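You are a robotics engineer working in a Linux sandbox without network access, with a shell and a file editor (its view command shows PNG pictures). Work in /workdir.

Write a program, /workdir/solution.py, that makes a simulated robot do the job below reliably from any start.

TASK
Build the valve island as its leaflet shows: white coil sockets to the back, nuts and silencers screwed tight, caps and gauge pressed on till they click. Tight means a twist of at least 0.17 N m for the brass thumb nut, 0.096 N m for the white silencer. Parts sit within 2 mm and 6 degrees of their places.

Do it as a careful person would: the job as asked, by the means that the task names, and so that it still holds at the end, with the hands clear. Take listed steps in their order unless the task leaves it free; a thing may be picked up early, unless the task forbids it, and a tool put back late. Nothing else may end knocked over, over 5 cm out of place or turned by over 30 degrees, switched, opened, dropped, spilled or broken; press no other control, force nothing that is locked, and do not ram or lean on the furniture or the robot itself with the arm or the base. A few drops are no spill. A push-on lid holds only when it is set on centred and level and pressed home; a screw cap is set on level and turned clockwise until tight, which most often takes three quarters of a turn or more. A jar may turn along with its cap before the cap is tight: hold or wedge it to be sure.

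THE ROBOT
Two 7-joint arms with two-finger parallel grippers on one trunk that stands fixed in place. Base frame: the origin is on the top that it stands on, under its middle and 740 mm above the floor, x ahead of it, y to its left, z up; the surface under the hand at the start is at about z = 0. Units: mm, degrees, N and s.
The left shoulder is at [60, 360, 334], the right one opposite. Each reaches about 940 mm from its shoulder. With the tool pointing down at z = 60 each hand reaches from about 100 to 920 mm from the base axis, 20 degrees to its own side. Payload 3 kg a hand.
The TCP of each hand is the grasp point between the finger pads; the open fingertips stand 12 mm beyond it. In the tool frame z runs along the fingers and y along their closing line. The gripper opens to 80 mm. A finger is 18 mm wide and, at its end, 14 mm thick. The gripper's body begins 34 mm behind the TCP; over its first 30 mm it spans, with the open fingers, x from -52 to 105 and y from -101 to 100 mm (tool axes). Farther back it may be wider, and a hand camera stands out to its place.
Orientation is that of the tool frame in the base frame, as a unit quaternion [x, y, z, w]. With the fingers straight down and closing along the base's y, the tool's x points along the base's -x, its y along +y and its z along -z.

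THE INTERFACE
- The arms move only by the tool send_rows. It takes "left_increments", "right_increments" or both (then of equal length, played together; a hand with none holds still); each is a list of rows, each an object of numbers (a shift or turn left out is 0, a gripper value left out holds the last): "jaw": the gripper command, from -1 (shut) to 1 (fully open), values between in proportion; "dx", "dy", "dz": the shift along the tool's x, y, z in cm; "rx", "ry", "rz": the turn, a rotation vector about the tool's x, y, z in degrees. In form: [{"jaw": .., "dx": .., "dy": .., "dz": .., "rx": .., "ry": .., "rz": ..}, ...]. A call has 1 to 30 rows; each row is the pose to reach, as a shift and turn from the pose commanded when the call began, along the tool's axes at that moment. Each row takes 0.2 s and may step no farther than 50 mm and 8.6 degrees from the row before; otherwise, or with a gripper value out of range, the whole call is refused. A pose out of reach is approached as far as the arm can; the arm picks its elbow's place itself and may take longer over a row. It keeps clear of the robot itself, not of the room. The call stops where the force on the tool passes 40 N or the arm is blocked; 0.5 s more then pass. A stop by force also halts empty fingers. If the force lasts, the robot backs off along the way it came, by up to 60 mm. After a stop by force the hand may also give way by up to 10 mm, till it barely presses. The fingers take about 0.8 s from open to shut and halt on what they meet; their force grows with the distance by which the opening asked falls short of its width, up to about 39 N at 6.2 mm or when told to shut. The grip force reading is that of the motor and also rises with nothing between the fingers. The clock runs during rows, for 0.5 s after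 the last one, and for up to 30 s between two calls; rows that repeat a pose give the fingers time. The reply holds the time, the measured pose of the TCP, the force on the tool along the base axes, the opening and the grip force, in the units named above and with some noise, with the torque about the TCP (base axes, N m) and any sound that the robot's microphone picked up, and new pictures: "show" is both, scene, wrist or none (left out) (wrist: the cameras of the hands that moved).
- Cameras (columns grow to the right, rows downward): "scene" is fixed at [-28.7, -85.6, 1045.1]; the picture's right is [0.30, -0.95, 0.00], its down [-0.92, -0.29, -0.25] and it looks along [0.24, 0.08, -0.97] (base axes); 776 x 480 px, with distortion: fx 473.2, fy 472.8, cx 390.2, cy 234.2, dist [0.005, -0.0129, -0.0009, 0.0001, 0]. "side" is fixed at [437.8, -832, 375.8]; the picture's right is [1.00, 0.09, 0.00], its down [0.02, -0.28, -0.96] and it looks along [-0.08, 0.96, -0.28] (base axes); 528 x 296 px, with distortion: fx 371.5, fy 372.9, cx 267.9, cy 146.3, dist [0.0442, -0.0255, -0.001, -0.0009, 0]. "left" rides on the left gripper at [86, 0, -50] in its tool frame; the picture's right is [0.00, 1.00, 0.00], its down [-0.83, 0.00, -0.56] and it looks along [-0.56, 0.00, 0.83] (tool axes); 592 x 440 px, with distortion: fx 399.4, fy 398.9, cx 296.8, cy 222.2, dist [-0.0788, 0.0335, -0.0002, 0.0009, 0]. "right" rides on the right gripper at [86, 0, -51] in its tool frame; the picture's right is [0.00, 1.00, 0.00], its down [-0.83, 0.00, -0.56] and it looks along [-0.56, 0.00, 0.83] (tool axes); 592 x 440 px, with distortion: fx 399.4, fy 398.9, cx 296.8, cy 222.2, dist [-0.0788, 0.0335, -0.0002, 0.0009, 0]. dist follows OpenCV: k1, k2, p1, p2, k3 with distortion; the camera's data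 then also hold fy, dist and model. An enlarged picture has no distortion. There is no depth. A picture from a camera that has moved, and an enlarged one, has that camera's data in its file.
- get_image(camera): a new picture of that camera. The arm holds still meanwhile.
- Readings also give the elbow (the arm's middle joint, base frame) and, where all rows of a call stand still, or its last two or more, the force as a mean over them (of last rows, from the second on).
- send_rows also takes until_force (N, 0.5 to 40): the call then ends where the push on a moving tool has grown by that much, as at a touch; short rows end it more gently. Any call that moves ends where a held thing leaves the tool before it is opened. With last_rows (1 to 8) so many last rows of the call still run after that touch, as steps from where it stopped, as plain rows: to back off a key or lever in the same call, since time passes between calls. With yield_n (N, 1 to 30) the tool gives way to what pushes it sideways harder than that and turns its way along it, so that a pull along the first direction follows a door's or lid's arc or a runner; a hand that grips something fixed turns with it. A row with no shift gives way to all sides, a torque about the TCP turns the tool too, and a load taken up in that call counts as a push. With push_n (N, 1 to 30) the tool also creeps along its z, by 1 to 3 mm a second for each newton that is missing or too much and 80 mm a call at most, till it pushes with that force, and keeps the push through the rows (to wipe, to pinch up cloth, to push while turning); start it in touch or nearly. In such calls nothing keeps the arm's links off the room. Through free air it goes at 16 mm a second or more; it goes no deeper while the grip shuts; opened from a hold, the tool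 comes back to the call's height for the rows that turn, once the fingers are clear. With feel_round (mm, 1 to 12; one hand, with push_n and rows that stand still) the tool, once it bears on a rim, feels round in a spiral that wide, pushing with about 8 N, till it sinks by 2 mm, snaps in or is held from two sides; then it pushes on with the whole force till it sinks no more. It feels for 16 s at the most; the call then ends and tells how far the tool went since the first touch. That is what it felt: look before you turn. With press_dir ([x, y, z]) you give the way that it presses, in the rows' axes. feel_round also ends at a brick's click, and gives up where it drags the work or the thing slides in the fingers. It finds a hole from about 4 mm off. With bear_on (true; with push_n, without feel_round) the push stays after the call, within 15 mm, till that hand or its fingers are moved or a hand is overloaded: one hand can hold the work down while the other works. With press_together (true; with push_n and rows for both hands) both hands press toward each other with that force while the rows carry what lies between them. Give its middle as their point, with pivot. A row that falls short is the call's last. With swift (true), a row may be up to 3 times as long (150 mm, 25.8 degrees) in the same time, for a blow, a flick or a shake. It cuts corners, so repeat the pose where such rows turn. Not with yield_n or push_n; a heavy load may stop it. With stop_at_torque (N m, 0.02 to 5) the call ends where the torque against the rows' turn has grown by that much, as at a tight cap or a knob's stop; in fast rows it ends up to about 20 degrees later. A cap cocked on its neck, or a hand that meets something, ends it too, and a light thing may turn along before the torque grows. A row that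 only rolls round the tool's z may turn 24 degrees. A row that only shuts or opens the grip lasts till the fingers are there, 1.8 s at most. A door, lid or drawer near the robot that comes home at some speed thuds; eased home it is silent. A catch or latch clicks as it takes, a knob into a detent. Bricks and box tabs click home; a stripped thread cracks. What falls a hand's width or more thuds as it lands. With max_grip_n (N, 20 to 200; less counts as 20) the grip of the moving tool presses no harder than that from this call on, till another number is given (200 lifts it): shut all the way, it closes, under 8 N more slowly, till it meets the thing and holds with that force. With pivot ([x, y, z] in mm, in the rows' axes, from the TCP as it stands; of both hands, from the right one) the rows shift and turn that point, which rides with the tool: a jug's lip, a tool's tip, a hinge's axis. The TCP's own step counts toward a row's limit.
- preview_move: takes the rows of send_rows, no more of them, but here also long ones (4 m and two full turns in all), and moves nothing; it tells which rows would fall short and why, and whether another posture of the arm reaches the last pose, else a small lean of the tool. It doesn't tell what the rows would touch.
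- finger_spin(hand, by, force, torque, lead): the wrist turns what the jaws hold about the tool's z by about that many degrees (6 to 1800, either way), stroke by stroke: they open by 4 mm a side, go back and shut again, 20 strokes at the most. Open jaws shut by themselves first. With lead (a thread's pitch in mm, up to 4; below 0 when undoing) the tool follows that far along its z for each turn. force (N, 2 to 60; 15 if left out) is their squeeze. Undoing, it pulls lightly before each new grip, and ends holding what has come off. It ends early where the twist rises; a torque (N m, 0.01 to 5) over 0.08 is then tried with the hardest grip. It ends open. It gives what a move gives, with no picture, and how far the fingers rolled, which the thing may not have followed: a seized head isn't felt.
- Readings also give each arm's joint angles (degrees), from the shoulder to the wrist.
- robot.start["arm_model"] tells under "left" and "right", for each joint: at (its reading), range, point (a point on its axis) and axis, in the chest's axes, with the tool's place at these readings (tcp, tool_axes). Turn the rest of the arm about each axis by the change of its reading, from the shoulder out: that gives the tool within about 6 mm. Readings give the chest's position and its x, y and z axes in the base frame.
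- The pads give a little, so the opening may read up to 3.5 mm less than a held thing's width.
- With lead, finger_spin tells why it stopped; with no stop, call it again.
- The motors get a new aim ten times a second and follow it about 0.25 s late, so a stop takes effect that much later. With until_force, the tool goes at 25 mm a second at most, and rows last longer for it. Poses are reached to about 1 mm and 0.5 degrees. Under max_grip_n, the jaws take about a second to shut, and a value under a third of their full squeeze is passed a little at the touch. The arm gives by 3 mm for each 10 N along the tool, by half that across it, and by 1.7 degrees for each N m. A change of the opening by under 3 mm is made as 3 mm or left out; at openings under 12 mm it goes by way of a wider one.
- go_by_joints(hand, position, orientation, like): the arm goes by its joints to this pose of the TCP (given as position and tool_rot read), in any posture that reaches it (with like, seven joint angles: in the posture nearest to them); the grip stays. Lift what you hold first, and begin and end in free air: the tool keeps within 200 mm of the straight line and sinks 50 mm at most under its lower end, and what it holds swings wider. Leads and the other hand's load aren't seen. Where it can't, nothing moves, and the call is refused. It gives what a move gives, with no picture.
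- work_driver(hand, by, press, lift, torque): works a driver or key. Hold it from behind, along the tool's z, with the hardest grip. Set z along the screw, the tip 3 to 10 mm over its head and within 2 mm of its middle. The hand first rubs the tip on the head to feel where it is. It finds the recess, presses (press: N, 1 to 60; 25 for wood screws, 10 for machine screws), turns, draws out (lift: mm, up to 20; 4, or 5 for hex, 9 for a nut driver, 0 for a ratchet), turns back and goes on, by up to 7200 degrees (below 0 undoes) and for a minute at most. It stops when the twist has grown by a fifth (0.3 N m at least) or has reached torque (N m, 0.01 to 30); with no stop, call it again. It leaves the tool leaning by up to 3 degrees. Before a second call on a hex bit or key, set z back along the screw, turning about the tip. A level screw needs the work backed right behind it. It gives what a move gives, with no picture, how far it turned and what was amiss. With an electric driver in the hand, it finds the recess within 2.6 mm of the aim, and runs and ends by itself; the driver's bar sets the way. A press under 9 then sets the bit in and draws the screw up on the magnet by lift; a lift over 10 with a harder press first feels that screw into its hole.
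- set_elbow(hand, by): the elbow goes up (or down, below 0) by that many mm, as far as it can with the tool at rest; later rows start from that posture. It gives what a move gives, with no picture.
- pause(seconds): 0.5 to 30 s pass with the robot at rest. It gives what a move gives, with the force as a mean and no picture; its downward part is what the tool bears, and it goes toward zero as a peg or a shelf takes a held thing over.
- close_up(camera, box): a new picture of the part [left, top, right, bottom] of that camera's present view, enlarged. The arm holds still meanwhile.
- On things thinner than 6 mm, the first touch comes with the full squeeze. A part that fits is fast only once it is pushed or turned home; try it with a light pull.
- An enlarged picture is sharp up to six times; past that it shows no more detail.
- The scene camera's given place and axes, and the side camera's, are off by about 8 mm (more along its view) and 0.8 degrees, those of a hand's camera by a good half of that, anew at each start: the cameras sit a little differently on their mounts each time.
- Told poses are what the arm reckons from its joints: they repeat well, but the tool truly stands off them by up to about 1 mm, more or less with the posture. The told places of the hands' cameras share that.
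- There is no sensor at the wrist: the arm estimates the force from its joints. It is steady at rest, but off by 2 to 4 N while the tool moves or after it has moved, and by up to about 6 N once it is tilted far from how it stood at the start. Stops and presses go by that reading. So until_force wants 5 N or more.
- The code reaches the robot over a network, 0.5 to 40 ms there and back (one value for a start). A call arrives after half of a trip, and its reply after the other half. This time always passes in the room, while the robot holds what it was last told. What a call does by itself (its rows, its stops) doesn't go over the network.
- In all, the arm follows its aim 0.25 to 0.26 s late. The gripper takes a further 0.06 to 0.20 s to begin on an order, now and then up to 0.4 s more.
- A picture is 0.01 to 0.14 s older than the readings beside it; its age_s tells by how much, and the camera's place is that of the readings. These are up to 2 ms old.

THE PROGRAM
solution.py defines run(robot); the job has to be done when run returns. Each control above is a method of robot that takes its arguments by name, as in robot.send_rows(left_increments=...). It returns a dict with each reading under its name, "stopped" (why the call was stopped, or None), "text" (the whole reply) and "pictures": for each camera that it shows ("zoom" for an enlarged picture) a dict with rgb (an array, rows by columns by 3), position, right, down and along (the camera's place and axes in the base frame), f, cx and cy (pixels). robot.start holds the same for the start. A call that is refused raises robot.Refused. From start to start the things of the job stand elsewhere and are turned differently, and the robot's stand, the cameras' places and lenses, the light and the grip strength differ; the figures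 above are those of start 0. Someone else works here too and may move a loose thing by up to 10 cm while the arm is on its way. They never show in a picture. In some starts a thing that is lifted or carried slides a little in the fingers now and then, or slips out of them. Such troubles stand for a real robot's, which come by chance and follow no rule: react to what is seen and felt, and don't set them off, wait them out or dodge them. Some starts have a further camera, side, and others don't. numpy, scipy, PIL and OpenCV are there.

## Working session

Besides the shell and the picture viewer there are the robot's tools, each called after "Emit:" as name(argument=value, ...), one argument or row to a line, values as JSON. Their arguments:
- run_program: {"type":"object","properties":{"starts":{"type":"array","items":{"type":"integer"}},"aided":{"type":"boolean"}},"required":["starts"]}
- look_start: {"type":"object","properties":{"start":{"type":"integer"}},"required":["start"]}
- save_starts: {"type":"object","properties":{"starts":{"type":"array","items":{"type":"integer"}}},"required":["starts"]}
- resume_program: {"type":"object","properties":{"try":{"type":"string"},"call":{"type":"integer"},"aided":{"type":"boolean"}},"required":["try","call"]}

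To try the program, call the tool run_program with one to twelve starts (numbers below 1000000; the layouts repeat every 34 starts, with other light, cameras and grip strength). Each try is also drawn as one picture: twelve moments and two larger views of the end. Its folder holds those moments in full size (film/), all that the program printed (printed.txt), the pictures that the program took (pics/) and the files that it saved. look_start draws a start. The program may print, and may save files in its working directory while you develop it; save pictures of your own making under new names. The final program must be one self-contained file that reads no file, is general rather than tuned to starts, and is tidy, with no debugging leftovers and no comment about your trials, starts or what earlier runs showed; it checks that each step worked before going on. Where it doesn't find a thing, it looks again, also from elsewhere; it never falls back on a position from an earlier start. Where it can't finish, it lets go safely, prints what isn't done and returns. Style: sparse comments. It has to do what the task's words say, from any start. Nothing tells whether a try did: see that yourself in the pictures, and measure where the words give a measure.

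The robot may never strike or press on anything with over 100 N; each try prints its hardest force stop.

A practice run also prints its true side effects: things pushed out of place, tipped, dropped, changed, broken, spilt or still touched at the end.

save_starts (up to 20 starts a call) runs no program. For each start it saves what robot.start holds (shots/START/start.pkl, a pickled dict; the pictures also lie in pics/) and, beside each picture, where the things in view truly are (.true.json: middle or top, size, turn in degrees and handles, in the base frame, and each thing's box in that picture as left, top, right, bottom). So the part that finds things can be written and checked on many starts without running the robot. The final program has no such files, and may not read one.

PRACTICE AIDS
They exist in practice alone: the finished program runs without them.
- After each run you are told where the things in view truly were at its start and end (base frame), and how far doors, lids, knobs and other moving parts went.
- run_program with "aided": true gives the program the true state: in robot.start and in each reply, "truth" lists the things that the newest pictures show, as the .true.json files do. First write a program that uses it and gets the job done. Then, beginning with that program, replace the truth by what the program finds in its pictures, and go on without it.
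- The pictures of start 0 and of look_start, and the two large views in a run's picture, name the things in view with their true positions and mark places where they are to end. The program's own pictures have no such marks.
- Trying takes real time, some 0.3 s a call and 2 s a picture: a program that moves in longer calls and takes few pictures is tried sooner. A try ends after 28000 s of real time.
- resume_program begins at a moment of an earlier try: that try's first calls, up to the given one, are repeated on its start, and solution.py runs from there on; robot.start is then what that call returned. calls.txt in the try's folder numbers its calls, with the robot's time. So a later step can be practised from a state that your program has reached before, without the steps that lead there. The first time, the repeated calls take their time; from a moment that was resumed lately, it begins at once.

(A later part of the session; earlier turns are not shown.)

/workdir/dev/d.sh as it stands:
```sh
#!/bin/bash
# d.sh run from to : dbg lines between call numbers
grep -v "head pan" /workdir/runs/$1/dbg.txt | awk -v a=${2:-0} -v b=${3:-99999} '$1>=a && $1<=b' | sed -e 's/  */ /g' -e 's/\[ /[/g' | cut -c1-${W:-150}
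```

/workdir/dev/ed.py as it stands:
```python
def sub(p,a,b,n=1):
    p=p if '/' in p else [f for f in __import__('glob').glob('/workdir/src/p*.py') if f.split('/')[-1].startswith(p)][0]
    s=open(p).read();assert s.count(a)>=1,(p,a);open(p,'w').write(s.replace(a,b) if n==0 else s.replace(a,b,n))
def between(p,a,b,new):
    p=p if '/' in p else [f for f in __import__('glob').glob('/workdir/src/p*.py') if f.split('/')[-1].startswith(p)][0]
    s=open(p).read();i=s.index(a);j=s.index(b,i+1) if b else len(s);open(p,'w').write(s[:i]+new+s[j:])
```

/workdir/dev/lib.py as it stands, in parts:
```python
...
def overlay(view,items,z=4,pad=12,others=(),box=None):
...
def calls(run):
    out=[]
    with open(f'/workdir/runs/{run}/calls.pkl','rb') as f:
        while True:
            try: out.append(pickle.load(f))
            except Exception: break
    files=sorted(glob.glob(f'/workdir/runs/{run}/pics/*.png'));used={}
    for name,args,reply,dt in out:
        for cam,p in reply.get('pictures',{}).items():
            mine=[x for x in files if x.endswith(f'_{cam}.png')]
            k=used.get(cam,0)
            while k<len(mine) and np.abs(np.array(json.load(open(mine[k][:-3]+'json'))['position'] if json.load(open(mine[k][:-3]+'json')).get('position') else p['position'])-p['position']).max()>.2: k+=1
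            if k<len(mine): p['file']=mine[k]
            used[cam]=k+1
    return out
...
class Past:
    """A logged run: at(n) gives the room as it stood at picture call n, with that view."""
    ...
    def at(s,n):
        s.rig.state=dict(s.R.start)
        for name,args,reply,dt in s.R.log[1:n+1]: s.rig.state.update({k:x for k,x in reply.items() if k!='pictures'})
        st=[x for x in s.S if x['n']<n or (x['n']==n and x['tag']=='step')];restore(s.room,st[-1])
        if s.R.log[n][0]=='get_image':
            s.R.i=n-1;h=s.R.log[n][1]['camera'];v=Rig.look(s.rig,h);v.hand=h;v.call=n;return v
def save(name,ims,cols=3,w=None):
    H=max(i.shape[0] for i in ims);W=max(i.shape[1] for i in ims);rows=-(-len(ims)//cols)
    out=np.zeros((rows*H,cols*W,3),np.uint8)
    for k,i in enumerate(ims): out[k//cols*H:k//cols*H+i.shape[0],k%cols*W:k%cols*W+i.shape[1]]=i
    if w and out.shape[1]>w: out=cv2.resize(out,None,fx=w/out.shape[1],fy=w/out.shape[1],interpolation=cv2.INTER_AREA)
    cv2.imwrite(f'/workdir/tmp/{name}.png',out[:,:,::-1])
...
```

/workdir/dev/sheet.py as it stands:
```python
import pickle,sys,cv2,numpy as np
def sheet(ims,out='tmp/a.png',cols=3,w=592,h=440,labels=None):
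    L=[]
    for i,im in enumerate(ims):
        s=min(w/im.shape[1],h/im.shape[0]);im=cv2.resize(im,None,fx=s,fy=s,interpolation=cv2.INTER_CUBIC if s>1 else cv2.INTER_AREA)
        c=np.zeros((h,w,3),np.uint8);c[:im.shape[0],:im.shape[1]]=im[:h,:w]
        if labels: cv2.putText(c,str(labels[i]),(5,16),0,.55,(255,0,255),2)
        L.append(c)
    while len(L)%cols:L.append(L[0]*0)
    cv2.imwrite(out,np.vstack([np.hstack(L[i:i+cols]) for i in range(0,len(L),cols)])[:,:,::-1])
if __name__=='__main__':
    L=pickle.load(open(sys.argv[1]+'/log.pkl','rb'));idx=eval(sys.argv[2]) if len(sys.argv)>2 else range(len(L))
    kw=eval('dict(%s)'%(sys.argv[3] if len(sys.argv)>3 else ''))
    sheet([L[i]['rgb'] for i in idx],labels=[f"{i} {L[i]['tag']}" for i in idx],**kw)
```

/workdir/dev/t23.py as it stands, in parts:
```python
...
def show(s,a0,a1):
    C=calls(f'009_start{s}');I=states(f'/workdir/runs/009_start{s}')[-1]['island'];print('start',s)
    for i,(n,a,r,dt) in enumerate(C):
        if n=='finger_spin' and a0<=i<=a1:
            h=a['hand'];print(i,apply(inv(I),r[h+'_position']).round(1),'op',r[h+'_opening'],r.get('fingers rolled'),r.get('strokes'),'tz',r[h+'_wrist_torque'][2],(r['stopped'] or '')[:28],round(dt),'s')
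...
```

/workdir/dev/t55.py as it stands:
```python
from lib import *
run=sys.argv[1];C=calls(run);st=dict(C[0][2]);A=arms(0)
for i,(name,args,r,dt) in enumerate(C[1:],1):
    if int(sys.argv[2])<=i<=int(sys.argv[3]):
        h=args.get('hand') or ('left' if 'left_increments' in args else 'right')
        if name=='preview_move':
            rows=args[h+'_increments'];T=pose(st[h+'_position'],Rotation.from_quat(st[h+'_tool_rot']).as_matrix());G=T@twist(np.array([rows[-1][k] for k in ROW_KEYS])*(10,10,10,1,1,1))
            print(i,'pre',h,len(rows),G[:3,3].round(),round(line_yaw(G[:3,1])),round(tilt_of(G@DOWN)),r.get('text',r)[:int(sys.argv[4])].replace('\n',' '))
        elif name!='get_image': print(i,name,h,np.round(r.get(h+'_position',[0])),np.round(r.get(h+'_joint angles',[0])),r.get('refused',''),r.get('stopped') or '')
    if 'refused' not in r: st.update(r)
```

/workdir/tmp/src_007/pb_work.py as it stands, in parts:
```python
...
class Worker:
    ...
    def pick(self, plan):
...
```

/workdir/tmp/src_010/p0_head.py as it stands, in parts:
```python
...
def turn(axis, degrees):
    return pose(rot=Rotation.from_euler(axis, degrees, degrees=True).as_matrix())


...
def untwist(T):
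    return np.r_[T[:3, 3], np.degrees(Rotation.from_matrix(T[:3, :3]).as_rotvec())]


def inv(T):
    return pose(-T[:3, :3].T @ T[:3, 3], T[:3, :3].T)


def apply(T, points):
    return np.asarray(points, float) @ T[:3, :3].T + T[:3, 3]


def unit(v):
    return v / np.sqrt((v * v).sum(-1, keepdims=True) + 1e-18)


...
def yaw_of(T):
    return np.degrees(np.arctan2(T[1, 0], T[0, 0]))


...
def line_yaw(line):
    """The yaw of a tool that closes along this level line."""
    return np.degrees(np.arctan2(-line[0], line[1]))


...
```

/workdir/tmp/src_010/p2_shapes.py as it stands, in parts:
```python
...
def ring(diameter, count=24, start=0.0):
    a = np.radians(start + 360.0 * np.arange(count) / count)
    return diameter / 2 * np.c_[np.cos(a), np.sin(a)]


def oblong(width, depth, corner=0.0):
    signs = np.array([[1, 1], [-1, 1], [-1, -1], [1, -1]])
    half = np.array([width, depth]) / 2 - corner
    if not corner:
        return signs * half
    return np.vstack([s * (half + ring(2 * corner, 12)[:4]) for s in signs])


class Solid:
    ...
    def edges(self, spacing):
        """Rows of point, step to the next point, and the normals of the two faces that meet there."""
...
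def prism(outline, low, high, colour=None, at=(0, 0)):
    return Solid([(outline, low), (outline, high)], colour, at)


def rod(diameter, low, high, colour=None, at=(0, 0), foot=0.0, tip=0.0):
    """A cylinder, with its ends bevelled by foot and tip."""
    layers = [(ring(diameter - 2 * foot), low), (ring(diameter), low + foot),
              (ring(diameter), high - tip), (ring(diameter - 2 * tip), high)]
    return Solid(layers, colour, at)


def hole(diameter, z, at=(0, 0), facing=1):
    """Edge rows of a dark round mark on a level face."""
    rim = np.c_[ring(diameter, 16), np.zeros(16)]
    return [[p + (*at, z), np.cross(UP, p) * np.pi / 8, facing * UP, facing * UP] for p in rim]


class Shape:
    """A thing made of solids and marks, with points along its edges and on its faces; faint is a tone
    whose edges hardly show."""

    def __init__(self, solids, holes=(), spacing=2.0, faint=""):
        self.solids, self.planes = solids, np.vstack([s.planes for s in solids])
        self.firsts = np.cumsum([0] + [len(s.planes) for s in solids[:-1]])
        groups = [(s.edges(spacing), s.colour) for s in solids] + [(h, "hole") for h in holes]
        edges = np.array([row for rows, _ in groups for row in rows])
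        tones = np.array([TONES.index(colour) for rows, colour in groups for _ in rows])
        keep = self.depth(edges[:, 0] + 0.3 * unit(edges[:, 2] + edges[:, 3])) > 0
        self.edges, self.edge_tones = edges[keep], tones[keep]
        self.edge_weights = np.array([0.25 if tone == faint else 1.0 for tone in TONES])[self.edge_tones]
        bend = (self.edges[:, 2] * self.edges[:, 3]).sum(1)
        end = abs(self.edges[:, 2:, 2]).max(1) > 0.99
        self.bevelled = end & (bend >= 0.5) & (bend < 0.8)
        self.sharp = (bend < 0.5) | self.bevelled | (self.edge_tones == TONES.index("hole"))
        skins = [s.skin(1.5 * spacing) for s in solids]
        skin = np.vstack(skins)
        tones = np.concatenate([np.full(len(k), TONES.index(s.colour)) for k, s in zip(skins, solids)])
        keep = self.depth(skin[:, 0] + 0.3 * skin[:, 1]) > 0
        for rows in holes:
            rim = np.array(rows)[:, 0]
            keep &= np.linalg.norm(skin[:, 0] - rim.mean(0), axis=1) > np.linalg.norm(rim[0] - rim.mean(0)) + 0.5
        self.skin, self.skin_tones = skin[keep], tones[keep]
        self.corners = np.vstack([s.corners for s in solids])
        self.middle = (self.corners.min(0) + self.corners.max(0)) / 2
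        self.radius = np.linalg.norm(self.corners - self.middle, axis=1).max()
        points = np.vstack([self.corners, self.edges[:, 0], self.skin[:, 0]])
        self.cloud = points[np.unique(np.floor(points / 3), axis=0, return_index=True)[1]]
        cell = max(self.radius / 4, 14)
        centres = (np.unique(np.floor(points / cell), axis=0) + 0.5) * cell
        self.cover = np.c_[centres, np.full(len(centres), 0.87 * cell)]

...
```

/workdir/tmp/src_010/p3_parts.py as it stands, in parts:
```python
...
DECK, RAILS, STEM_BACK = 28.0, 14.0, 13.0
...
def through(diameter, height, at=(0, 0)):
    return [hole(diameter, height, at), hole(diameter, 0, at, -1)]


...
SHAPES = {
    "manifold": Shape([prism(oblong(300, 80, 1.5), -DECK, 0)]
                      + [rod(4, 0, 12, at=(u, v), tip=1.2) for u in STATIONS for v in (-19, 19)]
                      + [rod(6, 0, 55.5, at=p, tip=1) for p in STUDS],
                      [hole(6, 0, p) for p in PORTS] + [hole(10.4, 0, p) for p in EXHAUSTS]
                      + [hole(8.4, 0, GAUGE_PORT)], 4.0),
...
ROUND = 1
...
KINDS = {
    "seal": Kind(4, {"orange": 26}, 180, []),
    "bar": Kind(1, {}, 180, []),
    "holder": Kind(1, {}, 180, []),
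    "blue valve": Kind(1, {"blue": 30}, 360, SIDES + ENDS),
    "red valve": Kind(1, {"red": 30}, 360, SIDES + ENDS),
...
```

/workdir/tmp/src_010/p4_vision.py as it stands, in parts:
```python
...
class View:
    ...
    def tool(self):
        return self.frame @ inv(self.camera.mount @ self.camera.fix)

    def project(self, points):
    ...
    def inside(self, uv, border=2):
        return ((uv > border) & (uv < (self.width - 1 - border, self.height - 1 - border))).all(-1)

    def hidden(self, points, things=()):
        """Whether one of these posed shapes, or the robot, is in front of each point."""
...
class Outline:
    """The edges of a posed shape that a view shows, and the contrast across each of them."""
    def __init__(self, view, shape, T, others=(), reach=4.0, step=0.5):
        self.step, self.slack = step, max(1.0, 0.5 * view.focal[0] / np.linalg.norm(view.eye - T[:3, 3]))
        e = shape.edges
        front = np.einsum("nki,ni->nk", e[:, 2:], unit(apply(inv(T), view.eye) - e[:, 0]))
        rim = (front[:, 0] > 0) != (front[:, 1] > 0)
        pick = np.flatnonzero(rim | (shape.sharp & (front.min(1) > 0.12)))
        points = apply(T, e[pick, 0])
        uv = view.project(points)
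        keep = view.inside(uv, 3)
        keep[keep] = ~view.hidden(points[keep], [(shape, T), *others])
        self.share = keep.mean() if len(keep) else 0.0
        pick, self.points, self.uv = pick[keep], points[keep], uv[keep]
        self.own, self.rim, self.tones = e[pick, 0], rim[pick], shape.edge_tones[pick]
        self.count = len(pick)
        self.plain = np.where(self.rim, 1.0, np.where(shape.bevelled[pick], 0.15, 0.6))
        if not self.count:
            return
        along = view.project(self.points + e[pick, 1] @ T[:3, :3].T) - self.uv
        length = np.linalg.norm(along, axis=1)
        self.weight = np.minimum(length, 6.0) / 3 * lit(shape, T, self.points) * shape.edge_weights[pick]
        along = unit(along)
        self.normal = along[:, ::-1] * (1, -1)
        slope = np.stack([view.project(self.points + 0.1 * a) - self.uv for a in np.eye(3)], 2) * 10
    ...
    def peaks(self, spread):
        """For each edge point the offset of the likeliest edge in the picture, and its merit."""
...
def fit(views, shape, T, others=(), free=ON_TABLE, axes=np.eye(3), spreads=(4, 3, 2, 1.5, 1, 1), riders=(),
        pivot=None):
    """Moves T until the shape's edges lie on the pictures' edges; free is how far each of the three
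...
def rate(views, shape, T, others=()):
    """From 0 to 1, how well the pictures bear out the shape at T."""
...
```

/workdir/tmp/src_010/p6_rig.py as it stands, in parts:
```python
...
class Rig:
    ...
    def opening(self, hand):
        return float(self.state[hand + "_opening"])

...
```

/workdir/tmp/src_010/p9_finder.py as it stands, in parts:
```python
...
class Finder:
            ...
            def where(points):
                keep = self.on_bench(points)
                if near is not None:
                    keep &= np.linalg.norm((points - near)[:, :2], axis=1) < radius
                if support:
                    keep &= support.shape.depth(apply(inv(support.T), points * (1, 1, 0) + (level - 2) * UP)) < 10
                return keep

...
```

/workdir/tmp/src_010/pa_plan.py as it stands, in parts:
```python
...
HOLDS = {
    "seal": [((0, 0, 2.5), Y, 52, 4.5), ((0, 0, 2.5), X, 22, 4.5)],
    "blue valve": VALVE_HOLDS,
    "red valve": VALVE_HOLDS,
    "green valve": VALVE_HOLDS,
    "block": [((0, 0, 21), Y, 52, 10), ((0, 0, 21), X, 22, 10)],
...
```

```bash
cd /workdir/dev; python3 - <<'E'
from ed import *
sub('p2','''    """A thing made of solids and marks, with points along its edges and on its faces; faint is a tone
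    whose edges hardly show."""

    def __init__(self, solids, holes=(), spacing=2.0, faint=""):
        self.solids, self.planes = solids, np.vstack([s.planes for s in solids])
''','''    """A thing made of solids and marks, with points along its edges and on its faces; faint is a tone
    whose edges hardly show, and rounding is the radius of its edges."""

    def __init__(self, solids, holes=(), spacing=2.0, faint="", rounding=0.0):
        self.solids, self.planes, self.rounding = solids, np.vstack([s.planes for s in solids]), rounding
''')
sub('p2','''        end = abs(self.edges[:, 2:, 2]).max(1) > 0.99
''','''        self.inward = -self.edges[:, 2:].sum(1) / (1 + bend[:, None])
        end = abs(self.edges[:, 2:, 2]).max(1) > 0.99
''')
sub('p4','''        pick, self.points, self.uv = pick[keep], points[keep], uv[keep]
        self.own, self.rim, self.tones = e[pick, 0], rim[pick], shape.edge_tones[pick]
        self.count = len(pick)
''','''        pick = pick[keep]
        self.count, self.rim, self.tones = len(pick), rim[pick], shape.edge_tones[pick]
        grazed = unit(np.einsum("nk,nki->ni", np.where(self.rim[:, None], abs(front[pick, ::-1]), 1), e[pick, 2:]))
        self.own = e[pick, 0] + shape.rounding * (shape.inward[pick] + grazed)
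        self.points = apply(T, self.own)
        self.uv = view.project(self.points)
''')
sub('p4','''        uv = view.project(points)
        keep = view.inside(uv, 3)
        keep[keep] = ~view.hidden(points[keep], [(shape, T), *others])
        self.share''','''        keep = view.inside(view.project(points), 3)
        keep[keep] = ~view.hidden(points[keep], [(shape, T), *others])
        self.share''')
E
cat > t64.py <<'E'
from lib import *
import re
data=[]
for d in sorted(glob.glob('/workdir/runs/010_*')):
    run=os.path.basename(d);P=Past(run)
    for l in open(d+'/dbg.txt'):
        if 'in_hand' in l:
            n=int(l.split()[0]);v=P.at(n);ld=P.room.loads[v.hand]
            if not ld: continue
            part,held=ld;w=P.rig.opening(v.hand)
            hold=min(HOLDS[part.name],key=lambda h:abs(h[2]-w)+np.linalg.norm(apply(held,h[0])[:2])/3)
            v.cache.clear();v.camera=copy.copy(v.camera)
            data.append((run,n,v,part.name,held,hold,[(t.name,t.T,t.fitted) for t in P.room.things if t.name in SHAPES and np.linalg.norm(t.centre-v.tool[:3,3])<200]))
pickle.dump(data,open('../tmp/inhand.pkl','wb'));print(len(data))
E
time timeout 550 python3 t64.py; ls -la ../tmp/inhand.pkl; sed -n 1,94p ../src/p4_vision.py
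```

```text
# ---------------------------------------------------------------- pictures

# Hue (degrees), its tolerance and the least saturation of each paint, in log colour.
PAINTS = {"orange": (62, 11, 0.5), "red": (35, 16, 0.42), "green": (172, 30, 0.24), "blue": (240, 25, 0.38),
          "brass": (74, 16, 0.42), "yellow": (82, 12, 0.6)}
CHROMA = np.array([[0.7071, -0.7071, 0], [0.4082, 0.4082, -0.8165]], np.float32)


class Camera:
    """What has been learnt about one camera: how its told pose follows from the tool's (mount and offset),
    what takes that to its true pose (fix), and the colour that it gives the mat."""

    def __init__(self, arm=None):
        self.arm, self.mount, self.offset, self.fix = arm, np.eye(4), np.zeros(3), np.eye(4)
        self.mat = np.log([86.0, 94.0, 95.0])


class View:
    def __init__(self, picture, camera, joints=None, screens=()):
        self.camera, self.joints, self.screens = camera, joints, list(screens)
        self.rgb = picture["rgb"]
        self.height, self.width = self.rgb.shape[:2]
        axes = np.array([picture["right"], picture["down"], picture["along"]]).T
        self.told = pose(picture["position"], Rotation.from_matrix(axes).as_matrix())
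        self.focal = np.array([picture["f"], picture.get("fy", picture["f"])])
        self.centre = np.array([picture["cx"], picture["cy"]])
        self.dist = np.array(picture.get("dist", np.zeros(5)), float)
        self.cache = {}
        self.locate()

    def locate(self, frame=None):
        if frame is None:
            frame = shift(*-self.camera.offset) @ self.told @ self.camera.fix
            if self.joints is not None:
                frame = self.camera.arm.bias(self.joints) @ frame
        self.frame, self.back, self.eye, self.cones = frame, inv(frame), frame[:3, 3], {}

    @property
    def tool(self):
        return self.frame @ inv(self.camera.mount @ self.camera.fix)

    def project(self, points):
        p = apply(self.back, points)
        xy = np.clip(p[..., :2] / np.maximum(p[..., 2:], 1.0), -2, 2)
        x, y = xy[..., 0], xy[..., 1]
        k1, k2, p1, p2, _ = self.dist
        r2 = x * x + y * y
        g = 1 + k1 * r2 + k2 * r2 * r2
        xy = np.stack([x * g + 2 * p1 * x * y + p2 * (r2 + 2 * x * x),
                       y * g + 2 * p2 * x * y + p1 * (r2 + 2 * y * y)], -1)
        return xy * self.focal + self.centre

    def on_level(self, pixels, z):
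        """Where the rays of these pixels meet the height z."""
        xy = (np.asarray(pixels, float).reshape(-1, 1, 2) - self.centre) / self.focal
        xy = cv2.undistortPoints(xy, np.eye(3), self.dist)[:, 0]
        rays = np.c_[xy, np.ones(len(xy))] @ self.frame[:3, :3].T
        return self.eye + rays * ((z - self.eye[2]) / np.minimum(rays[:, 2], -1e-3))[:, None]

    def inside(self, uv, border=2):
        return ((uv > border) & (uv < (self.width - 1 - border, self.height - 1 - border))).all(-1)

    def hidden(self, points, things=()):
        """Whether one of these posed shapes, or the robot, is in front of each point."""
        out = np.zeros(len(points), bool)
        if len(points):
            ways = unit(points - self.eye)
            axis = unit(ways.mean(0))
            spread = np.arccos(min(1.0, (ways @ axis).min()))
            for shape, T in [*things, *self.screens]:
                key = (id(shape), T.tobytes())
                if key not in self.cones:
                    off = apply(T, shape.cover[:, :3]) - self.eye
                    size = np.arcsin(np.minimum(shape.cover[:, 3] / np.linalg.norm(off, axis=1), 1))
                    self.cones[key] = (unit(off) * 0.99999, np.where(size > 1.5, np.pi, size), inv(T))
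                centres, sizes, back = self.cones[key]
                if (np.arccos(centres @ axis) < sizes + spread).any():
                    out |= shape.hides(apply(back, points), apply(back, self.eye))
        return out

    def sample(self, image, uv):
        flat = np.asarray(uv, np.float32).reshape(len(uv), -1, 2)
        out = cv2.remap(image, flat, None, cv2.INTER_LINEAR, borderMode=cv2.BORDER_REPLICATE)
        return out.reshape(uv.shape[:-1] + image.shape[2:])

    @property
    def smooth(self):
        if "smooth" not in self.cache:
            self.cache["smooth"] = cv2.GaussianBlur(self.rgb.astype(np.float32), (0, 0), 0.7)
        return self.cache["smooth"]

    @propertyTraceback (most recent call last):
  File "/workdir/dev/t64.py", line 8, in <module>
    n=int(l.split()[0]);v=P.at(n);ld=P.room.loads[v.hand]
                          ~~~~^^^
  File "/workdir/dev/lib.py", line 106, in at
    s.R.i=n-1;h=s.R.log[n][1]['camera'];v=Rig.look(s.rig,h);v.hand=h;v.call=n;return v
                                          ~~~~~~~~^^^^^^^^^
  File "/workdir/src/p6_rig.py", line 104, in look
    picture = self.call("get_image", camera=hand)["pictures"][hand]
              ~~~~~~~~~~~~~~~~~~~~~~~~~~~~~~~~~~~~~~~~~~~~~~~^^^^^^
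KeyError: 'left'

real	0m1.370s
user	0m1.233s
sys	0m0.069s
ls: cannot access '../tmp/inhand.pkl': No such file or directory
```

```bash
cd /workdir/dev; python3 - <<'E'
from lib import *
for d in sorted(glob.glob('/workdir/runs/010_*')):
    C=calls(os.path.basename(d));P=[(i,p) for i,c in enumerate(C) for p in c[2].get('pictures',{}).values()]
    print(d[-7:],len(P),len(glob.glob(d+'/pics/*.png')),[i for i,p in P if 'file' not in p][:3])
E
sed -i 's/n=int(l.split()\[0\]);v=P.at(n);ld=P.room.loads\[v.hand\]/n=int(l.split()[0])\n            try: v=P.at(n)\n            except KeyError: continue\n            ld=P.room.loads[v.hand]/' t64.py; time timeout 550 python3 t64.py; ls -la ../tmp/inhand.pkl
```

```text
start34 94 94 [947, 952, 976]
start35 99 99 [988, 997, 1007]
start36 97 97 [944, 970, 1012]
start37 93 93 [955, 1076, 1085]
start38 72 72 []
start40 93 93 [963, 981, 990]
start41 90 90 []
start43 181 181 [945, 950, 959]
start46 98 98 [1154, 1170, 1176]
start50 122 122 []
start51 93 93 []
start61 85 85 [950]
207
-rw-r--r-- 1 agent agent 164186967 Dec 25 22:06 ../tmp/inhand.pkl
real	0m11.970s
user	0m11.040s
sys	0m0.319s
```

```bash
cd /workdir/dev; sed -i "s|files=sorted(glob.glob(f'/workdir/runs/{run}/pics/\*.png'));used={}|files=sorted(glob.glob(f'/workdir/runs/{run}/pics/*.png'),key=lambda x:int(os.path.basename(x).split('_')[0]));used={}|" lib.py; timeout 550 python3 t64.py; cat > t65.py <<'E'
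from lib import *
D=pickle.load(open('../tmp/inhand.pkl','rb'))
def run(key,make,rs):
  for r in rs:
    out=[]
    for rn,n,v,name,held,hold,things in D:
        if not name.endswith(key) or (rn[-2:],n) in (('37',349),('50',316),('37',370)): continue
        s=make(name,r);others=[(SHAPES[a],T) for a,T,f in things];T=v.tool@held
        axes=turn("z", line_yaw(v.tool[:3, 1]))[:3,:3];spin=4 if hold[1] is None and KINDS[name].period!=ROUND else 1.5
        F=fit([v],s,T,others,(2,.3,2,1.5,3,spin),axes,(5,4,3,2,1.5,1),pivot=hold[0]);H=inv(v.tool)@F
        out.append([*(apply(H,hold[0])-apply(held,hold[0])),*untwist(H@inv(held))[3:],rate([v],s,F,others),rate([v],s,T,others)])
    a=np.array(out);print(key,r,len(a),'med',np.median(a,0),'mad',np.median(abs(a-np.median(a,0)),0)[:6],'p10',np.quantile(a[:,6],.1).round(2))
def mk(name,r):
    s=copy.copy(SHAPES[name]);s.rounding=r;return s
if __name__=='__main__':
  for k in ('valve','block','coil','bar','seal','gauge','nut','cap','silencer'): run(k,mk,(0,.5,1,1.5,2) if k in('valve','block','coil') else (0,.5,1))
E
timeout 550 python3 t65.py | sed 's/  */ /g'
```

```text
224
valve 0 34 med [-1.02 0.05 0.96 -0.02 -0.16 -0.02 0.69 0.46] mad [0.28 0.13 0.49 0.23 0.56 0.43] p10 0.37
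valve 0.5 34 med [-0.54 0.04 0.5 0.03 -0.03 0.09 0.7 0.54] mad [0.35 0.11 0.42 0.19 0.72 0.44] p10 0.4
valve 1 34 med [-0.12 0.01 -0.12 0.09 -0.01 0. 0.68 0.56] mad [0.34 0.12 0.44 0.17 0.65 0.47] p10 0.42
valve 1.5 34 med [ 0.28 -0.02 -0.52 0.03 0.17 0.06 0.68 0.53] mad [0.26 0.14 0.41 0.23 0.86 0.41] p10 0.46
valve 2 34 med [ 0.69 -0. -0.89 -0.02 0.39 0.07 0.66 0.44] mad [0.39 0.09 0.51 0.32 0.92 0.44] p10 0.44
block 0 12 med [-1.6 0. 1.55 -0.01 1.27 0.21 0.88 0.46] mad [0.2 0.08 0.56 0.17 0.78 0.28] p10 0.84
block 0.5 12 med [-1.24 0.02 1.29 0.1 1.51 0.21 0.9 0.53] mad [0.23 0.06 0.68 0.12 0.96 0.24] p10 0.84
block 1 12 med [-0.79 0.07 1.02 0.15 1.84 0.19 0.89 0.62] mad [0.17 0.04 0.76 0.05 1.16 0.22] p10 0.82
block 1.5 12 med [-0.47 0.08 0.78 0.07 1.25 0.08 0.9 0.62] mad [0.23 0.05 0.45 0.17 1.52 0.13] p10 0.83
block 2 12 med [0.03 0.08 0.57 0.05 1.71 0.11 0.89 0.59] mad [0.22 0.08 0.64 0.19 1.45 0.11] p10 0.83
coil 0 33 med [-1.02 -0. 0.59 -0.04 -0.22 -0.13 0.75 0.59] mad [0.36 0.08 0.22 0.27 0.31 0.26] p10 0.51
coil 0.5 33 med [-1.04 0.01 0.61 0.05 -0.06 -0.01 0.74 0.6 ] mad [0.32 0.08 0.27 0.21 0.37 0.31] p10 0.51
coil 1 33 med [-0.57 -0. 0.26 -0.07 -0.06 -0.09 0.74 0.58] mad [0.22 0.06 0.34 0.18 0.29 0.3 ] p10 0.51
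coil 1.5 33 med [-0.58 -0. 0.26 -0.08 -0.14 0.01 0.65 0.55] mad [0.65 0.06 0.32 0.26 0.43 0.37] p10 0.5
coil 2 33 med [-0.9 0.02 0.35 -0.1 -0.19 -0.01 0.62 0.54] mad [0.35 0.05 0.4 0.32 0.53 0.26] p10 0.48
bar 0 9 med [-0. -0.09 -0.23 -0.12 -0.05 -0.01 0.69 0.61] mad [0.01 0.03 0.17 0.03 0.09 0.02] p10 0.62
bar 0.5 9 med [ 0.01 -0.09 -0.68 -0.11 -0.03 -0.02 0.67 0.58] mad [0.07 0.03 0.18 0.02 0.1 0.02] p10 0.62
bar 1 9 med [ 0.01 -0.09 -1.13 -0.1 -0.04 -0.02 0.68 0.55] mad [0.14 0.03 0.21 0.02 0.13 0.02] p10 0.62
seal 0 48 med [-0.09 0.02 -0.29 -0.48 -0.13 -0.08 0.68 0.44] mad [0.28 0.08 0.34 0.84 0.09 0.15] p10 0.51
seal 0.5 48 med [ 0.05 0.02 -0.41 -0.32 -0.51 0. 0.66 0.43] mad [0.27 0.08 0.34 0.79 0.35 0.15] p10 0.51
seal 1 48 med [ 0.04 0.03 -0.4 -0.09 -0.37 -0. 0.59 0.38] mad [0.33 0.08 0.37 0.78 0.71 0.18] p10 0.46
gauge 0 12 med [-0.26 0.06 -0.19 -0.05 -0.06 0.02 0.81 0.47] mad [0.32 0.07 0.34 0.23 0.26 0.05] p10 0.37
gauge 0.5 12 med [ 0.16 0.06 -0.62 0.05 -0.03 0.06 0.82 0.46] mad [0.39 0.06 0.27 0.23 0.4 0.06] p10 0.35
gauge 1 12 med [ 0.46 0.04 -0.81 -0.04 0. 0.08 0.78 0.4 ] mad [0.38 0.07 0.41 0.18 0.67 0.03] p10 0.33
nut 0 18 med [-0.48 -0.02 0.29 -0.01 0.17 -0.19 0.83 0.72] mad [0.32 0.09 0.21 0.29 0.25 0.24] p10 0.63
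nut 0.5 18 med [ 0.7 -0.07 -0.42 0.09 0.26 -0.12 0.83 0.69] mad [0.24 0.08 0.26 0.15 0.23 0.21] p10 0.61
nut 1 18 med [ 1.38 -0.09 -0.93 0.05 0.23 -0.01 0.83 0.63] mad [0.26 0.06 0.24 0.23 0.46 0.19] p10 0.57
cap 0 30 med [ 0.12 -0.01 0.2 -0.04 0.06 0. 0.61 0.46] mad [0.19 0.08 0.23 0.16 0.25 0.01] p10 0.25
cap 0.5 30 med [ 0.14 -0.02 0.17 -0.02 0.07 0. 0.7 0.48] mad [0.23 0.08 0.22 0.18 0.29 0.01] p10 0.28
cap 1 30 med [ 0.16 -0.01 0.21 -0.03 -0.05 0. 0.77 0.52] mad [0.26 0.09 0.23 0.17 0.25 0.01] p10 0.32
silencer 0 25 med [ 0.71 -0.05 -0.78 0.06 0.53 -0.07 0.59 0.46] mad [0.23 0.09 0.54 0.14 0.33 0.3 ] p10 0.43
silencer 0.5 25 med [ 0.87 -0.04 -0.63 0.01 0.64 -0.04 0.59 0.45] mad [0.33 0.08 0.51 0.07 0.37 0.18] p10 0.4
silencer 1 25 med [ 1.11 -0.02 -0.84 0. 0.69 -0.1 0.53 0.43] mad [0.27 0.09 0.46 0.06 0.52 0.14] p10 0.4
```

```bash
cd /workdir/dev; cat > t66.py <<'E'
from lib import *
D=pickle.load(open('../tmp/inhand.pkl','rb'))
def score(key,make,p,cache={}):
    out=[];S={}
    for rn,n,v,name,held,hold,things in D:
        if not name.endswith(key) or (rn[-2:],n) in (('37',349),('50',316),('37',370)): continue
        s=S.get(name) or S.setdefault(name,make(name,**p));others=[(SHAPES[a],T) for a,T,f in things];T=v.tool@held
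        axes=turn("z", line_yaw(v.tool[:3, 1]))[:3,:3];spin=4 if hold[1] is None and KINDS[name].period!=ROUND else 1.5
        F=fit([v],s,T,others,(1,.3,1,1,2,spin),axes,(5,3,2,1.5,1),pivot=hold[0]);H=inv(v.tool)@F
        o=Outline(v,s,F,others,4)
        if o.count<10: continue
        off,m=o.peaks(2);w=o.weight*o.plain;g=(np.exp(-.5*(off/1.2)**2)*np.minimum(m/.6,1))@w/w.sum()
        out.append([*(apply(H,hold[0])-apply(held,hold[0])),*untwist(H@inv(held))[3:],g,rate([v],s,F,others)])
    a=np.array(out);med=np.median(a,0)
    return a[:,6].mean()-.04*(med[0]**2+med[2]**2),med
def tune(key,make,p):
    best,med=score(key,make,p);print(key,'start',round(best,3),med)
    for st in (.5,.25):
        for k in p:
            for sg in (1,-1):
                while True:
                    q={**p,k:p[k]+sg*st}
                    if q[k]<0: break
                    c,m=score(key,make,q)
                    if c>best+.002: best,med,p=c,m,q
                    else: break
    print(key,p,round(best,3),med,flush=True)
M={'valve':(lambda n,w,d,h,r:Shape([prism(oblong(w,d),0,h,n.split()[0]),rod(9,h,69,at=(0,STEM_BACK),tip=1.5)],rounding=r),dict(r=1.,w=22,d=52,h=32)),
'block':(lambda n,w,d,h,r:Shape([prism(oblong(w,d),0,h,'black')],rounding=r),dict(r=1.5,w=22,d=52,h=32)),
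'coil':(lambda n,w,d,h,r,c,sw,s0,s1,sy:Shape([prism(oblong(w,d,c),0,h,'black'),prism(oblong(sw,9,c/2),s0,s1,'white',(0,sy))],through(9.6,h),rounding=r),dict(r=1.,c=0,w=22,d=24,h=28,sw=16,s0=7,s1=23,sy=16.5)),
'cap':(lambda n,d,h,t,r:Shape([rod(d,0,h,'yellow',tip=t)],[hole(9,0,facing=-1)],rounding=r),dict(r=1.,t=1.5,d=18,h=14)),
'silencer':(lambda n,d,h,t,hx,hh,td,tl,r:Shape([rod(td,-tl,0,"brass",foot=1.5),prism(ring(hx,6),0,hh,"brass"),rod(d,hh,h,"white",tip=t)],rounding=r),dict(r=0,d=18,h=32,t=1.5,hx=20.8,hh=7,td=10,tl=8))}
for k in sys.argv[1:]: tune(k,*M[k])
E
(timeout 560 python3 -u t66.py valve block cap > ../tmp/o1.txt 2>&1 &) ; timeout 560 python3 -u t66.py coil silencer | sed 's/  */ /g'; sleep 5; sed 's/  */ /g' ../tmp/o1.txt
```

```text
coil start 0.664 [-0.34 -0.03 0.13 -0.08 -0.05 -0.37 0.68 0.57]
coil {'r': 0.75, 'c': 0, 'w': 21.0, 'd': 23.0, 'h': 28.5, 'sw': 16.5, 's0': 7.75, 's1': 22.75, 'sy': 16.0} 0.782 [ 0.1 0.1 0.18 -0.08 -1.06 0.04 0.79 0.72]
silencer start 0.743 [ 0.36 -0.01 -0.24 0.01 0.44 -0.08 0.74 0.55]
silencer {'r': 0, 'd': 18.25, 'h': 32, 't': 1.5, 'hx': 21.05, 'hh': 7, 'td': 9.0, 'tl': 7.5} 0.768 [ 0.05 -0.03 -0.13 0.01 0.35 0.01 0.77 0.55]
valve start 0.741 [-0.11 0.03 -0.11 0.13 0.06 0.16 0.74 0.68]
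valve {'r': 1.0, 'w': 21.5, 'd': 51.75, 'h': 32.5} 0.774 [ 0.24 -0.01 -0.04 0. 0.62 0.1 0.77 0.69]
block start 0.841 [-0.34 0.06 0.52 0.06 0.59 0.06 0.88 0.84]
block {'r': 2.0, 'w': 22, 'd': 52, 'h': 31.75} 0.873 [0.09 0.08 0.36 0.07 1.51 0.1 0.89 0.87]
cap start 0.762 [ 0.13 -0.02 0.22 -0.01 -0.02 0. 0.84 0.8 ]
cap {'r': 1.5, 't': 1.5, 'd': 18, 'h': 14} 0.793 [ 0.23 -0.03 0.16 -0.05 0.06 -0. 0.9 0.79]
```

```bash
cd /workdir/dev; sed -i "s/dict(r=1.,c=0,w=22,d=24,h=28,sw=16,s0=7,s1=23,sy=16.5)/dict(r=1.,c=2,w=21.5,d=23.5,h=28,sw=16.5,s0=7.5,s1=22.75,sy=16.25)/" t66.py; timeout 560 python3 -u t66.py coil | sed 's/  */ /g'; W=150 ./d.sh 010_start46 1515 1700 | head -60
```

```text
coil start 0.787 [ 0.15 0.05 -0.03 0.03 -0.28 0.2 0.81 0.74]
coil {'r': 0.25, 'c': 2.5, 'w': 21.5, 'd': 23.5, 'h': 28.5, 'sw': 16.5, 's0': 8.0, 's1': 22.75, 'sy': 16.25} 0.854 [ 0.19 0.05 0.24 -0.1 -0.78 0.05 0.88 0.8 ]
1515 in_hand [0.21 0.35 0.09 0.07 -0.19 0. ] 0.32 op [17.1, 46.5]
1515 drift [0.51 0.39 0.36 0.17]
1518 stop 4.29
1518 peck 0.29
1519 > send_rows {'heard': 'snap'}
1519 # send_rows 22 [-15.93 14.38 77.27] op 17.1 snap
1522 drift [0.24 0.52 0.26 0.07]
1522 verify [-0.01 0.02 0. -1.26 0.11 -0. ] 0.78
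1522 STEP silencer t 857.9
1522 plan left at [340. -179. 27.] tilt 0 slant 0 0 w 18 32 lift 0.0 0.0 cost 3.19 to manifold 
1528 confirm [0.58 -2.37 13.94] 0.75
1537 in_hand [1.03 0.28 -1.53 0.23 0.08 -0.16] 0.7 op [17.1, 46.5]
1537 drift [0.09 -0.58 -0.11 -0.26]
1540 stop 3.99
1540 peck 3.99
1541 # finger_spin [128.45 -23.22 30.01] op 28.0 60.0 1 
1543 # finger_spin [128.67 -23.58 29.97] op 28.0 60.0 1 
1545 # finger_spin [128.4 -23.05 30.11] op 28.0 60.0 1 
1547 # finger_spin [128.42 -22.91 29.74] op 28.0 60.0 1 
1549 # finger_spin [128.64 -23.2 29.67] op 28.0 60.0 1 
1551 # finger_spin [128.55 -22.88 29.68] op 28.0 60.0 1 
1553 # finger_spin [128.35 -22.67 30.18] op 28.0 60.0 1 
1555 # finger_spin [128.26 -23.17 29.29] op 28.0 60.0 1 
1557 # finger_spin [128.16 -23.16 29.29] op 28.0 60.0 1 
1559 # finger_spin [128.75 -23.36 30.09] op 28.0 60.0 1 
1561 # finger_spin [128.06 -21.66 31.28] op 26.9 60.0 1 
1563 # finger_spin [128.35 -23.05 31.58] op 28.3 60.0 1 
1565 # finger_spin [128.55 -23.25 30.79] op 28.0 60.0 1 
1567 # finger_spin [128.26 -21.95 31.48] op 28.0 60.0 1 
1569 # finger_spin [128.66 -22.95 31.98] op 28.0 60.0 1 
1571 # finger_spin [128.46 -22.64 32.68] op 28.0 60.0 1 
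1573 # finger_spin [128.96 -22.35 32.89] op 28.0 60.0 1 
1575 # finger_spin [128.81 -23.52 31.91] op 27.6 42.0 2 the twist at the wrist rose to the torque asked for 
1577 # finger_spin [128.2 -23.42 31.7 ] op 28.0 2.0 2 the twist at the wrist rose to the torque asked for 
1581 drift [0.03 -0.66 -0.1 -0.04]
1581 verify [-0.03 0.11 0.6 0.12 0.09 0. ] 0.78
1581 STEP silencer t 1058.9
1582 plan left at [339. -57. 9.] tilt 90 slant 10 10 w 18 32 lift 2.0 0.0 cost 9.83 to (array([400., 420., 0.]), 90, 90) 
1588 confirm [-0.33 -0.57 0. ] 0.58
1600 stop 3.96
1603 plan right at [400. 420. 9.] tilt 90 slant 20 70 w 18 32 lift 1.0 0.0 cost 21.23 to holder 
1613 confirm [-0.43 -0.76 0. ] 0.52
1615 stop 4.12
1615 TROUBLE the hand met something at the silencer
1616 plan right at [400. 422. 9.] tilt 90 slant 40 50 w 18 32 lift 2.0 0.0 cost 23.39 to manifold 
1621 confirm [0.15 0.27 0. ] 0.69
1623 stop 6.82
1623 TROUBLE the hand met something at the silencer
1624 plan left at [401. 422. 9.] tilt 90 slant 50 40 w 18 32 lift 4.0 0.0 cost 27.31 to manifold 
1634 confirm [0.38 0.66 -0. ] 0.69
1636 stop 16.59
1636 TROUBLE the hand met something at the silencer
1637 plan right at [401. 421. 9.] tilt 90 slant 20 70 w 18 32 lift 1.0 0.0 cost 30.21 to holder 
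1647 confirm [-0.75 -1.31 0. ] 0.55
1649 TROUBLE the hand met something at the silencer
1650 plan right at [400. 422. 9.] tilt 90 slant 40 50 w 18 32 lift 2.0 0.0 cost 32.39 to manifold 
1655 confirm [0. 0.01 -0. ] 0.66
1657 stop 7.12
1657 TROUBLE the hand met something at the silencer
1658 plan left at [400. 422. 9.] tilt 90 slant 50 40 w 18 32 lift 4.0 0.0 cost 36.33 to manifold 
```

```bash
cd /workdir/dev; rm -f ../tmp/a.png; cat > t67.py <<'E'
from lib import *
P=Past(sys.argv[1]);ims=[]
for n in eval(sys.argv[2]):
    v=P.at(n);items=[(t.shape,t.T) for t in P.room.things if v.inside(v.project(t.centre),-200)]
    im=overlay(v,items,1,box=(0,0,592,440));cv2.putText(im,str(n),(5,20),0,.7,(255,255,0),2);ims.append(im)
save('a',ims,3,1800)
print([(t.name,t.T[:3,3].round().tolist(),round(yaw_of(t.T))) for t in P.room.things if t.name in('rack','leaflet','manifold')])
E
python3 t67.py 010_start46 "[1613,1621,1634]"; python3 t55.py 010_start46 1611 1636 170 | grep -v "^.... go_by"; ls ../runs/010_start46/ ../runs/010_start46/film
```

```text
[('manifold', [242.0, 81.0, 28.0], -90), ('leaflet', [440.0, 63.0, 0.0], -92), ('leaflet', [465.0, -611.0, -2.0], -90), ('rack', [164.0, 188.0, 0.0], -112)]
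1611 pre right 8 [392. 403.  16.] 60 20 every row is in reach
1612 send_rows right [388. 394.  89.] [66. 60.  1. 68. -7. 33. 11.]  
1614 send_rows right [393. 404.  21.] [65. 72.  2. 55. -6. 33. 10.]  stopped in row 26 (right hand): the force on the tool changed by as much as was asked; the commanded pose now lies on the row's line, as far along as the tool got
1615 send_rows right [393. 405.  20.] [65. 72.  2. 55. -7. 34. 10.]  stopped in row 2 (right hand): the force on the tool changed by as much as was asked; the commanded pose now lies on the row's line, as far along as the tool got
1616 send_rows right [392. 405. 144.] [65. 57.  3. 64. -7. 40. 10.]  
1617 send_rows right [392. 405. 144.] [65. 57.  3. 64. -7. 40. 10.]  
1619 pre right 8 [392. 403.  16.] -119 40 every row is in reach
1620 send_rows right [383. 386.  84.] [  64.   57.   -1.   81.  -40.    2. -138.]  
1622 send_rows right [394. 404.  24.] [  64.   70.   -1.   68.  -36.    3. -142.]  stopped in row 26 (right hand): the force on the tool changed by as much as was asked; the commanded pose now lies on the row's line, as far along as the tool got
1623 send_rows right [394. 403.  23.] [  64.   70.   -1.   68.  -36.    3. -141.]  stopped in row 3 (right hand): the force on the tool changed by as much as was asked; the commanded pose now lies on the row's line, as far along as the tool got
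1624 send_rows right [393. 403. 145.] [  60.   53.    6.   79.  -37.    9. -144.]  
1625 send_rows left [320. 471. 620.] [ -5. -42.  -9. 112.  -6. 109. -14.]  
1632 pre left 8 [393. 409.  16.] -119 50 every row is in reach
1633 send_rows left [382. 389.  79.] [ 67.   9. -54. 164. -97.  41. -12.]  
1635 send_rows left [394. 407.  32.] [  60.   28.  -48.  157. -104.   29.    2.]  stopped in row 25 (left hand): the force on the tool changed by as much as was asked; the commanded pose now lies on the row's line, as far along as the tool got
1636 send_rows left [394. 407.  32.] [  60.   27.  -48.  157. -104.   30.    2.]  stopped in row 2 (left hand): the force on the tool changed by as much as was asked; the commanded pose now lies on the row's line, as far along as the tool got
../runs/010_start46/:
calls.pkl
calls.txt
dbg.txt
film
film.png
pics
printed.txt
solution.py
states.pkl

../runs/010_start46/film:
00_0s.png
01_40s.png
02_114s.png
03_162s.png
04_254s.png
05_355s.png
06_541s.png
07_711s.png
08_875s.png
09_1030s.png
10_1275s.png
11_1490s.png
```

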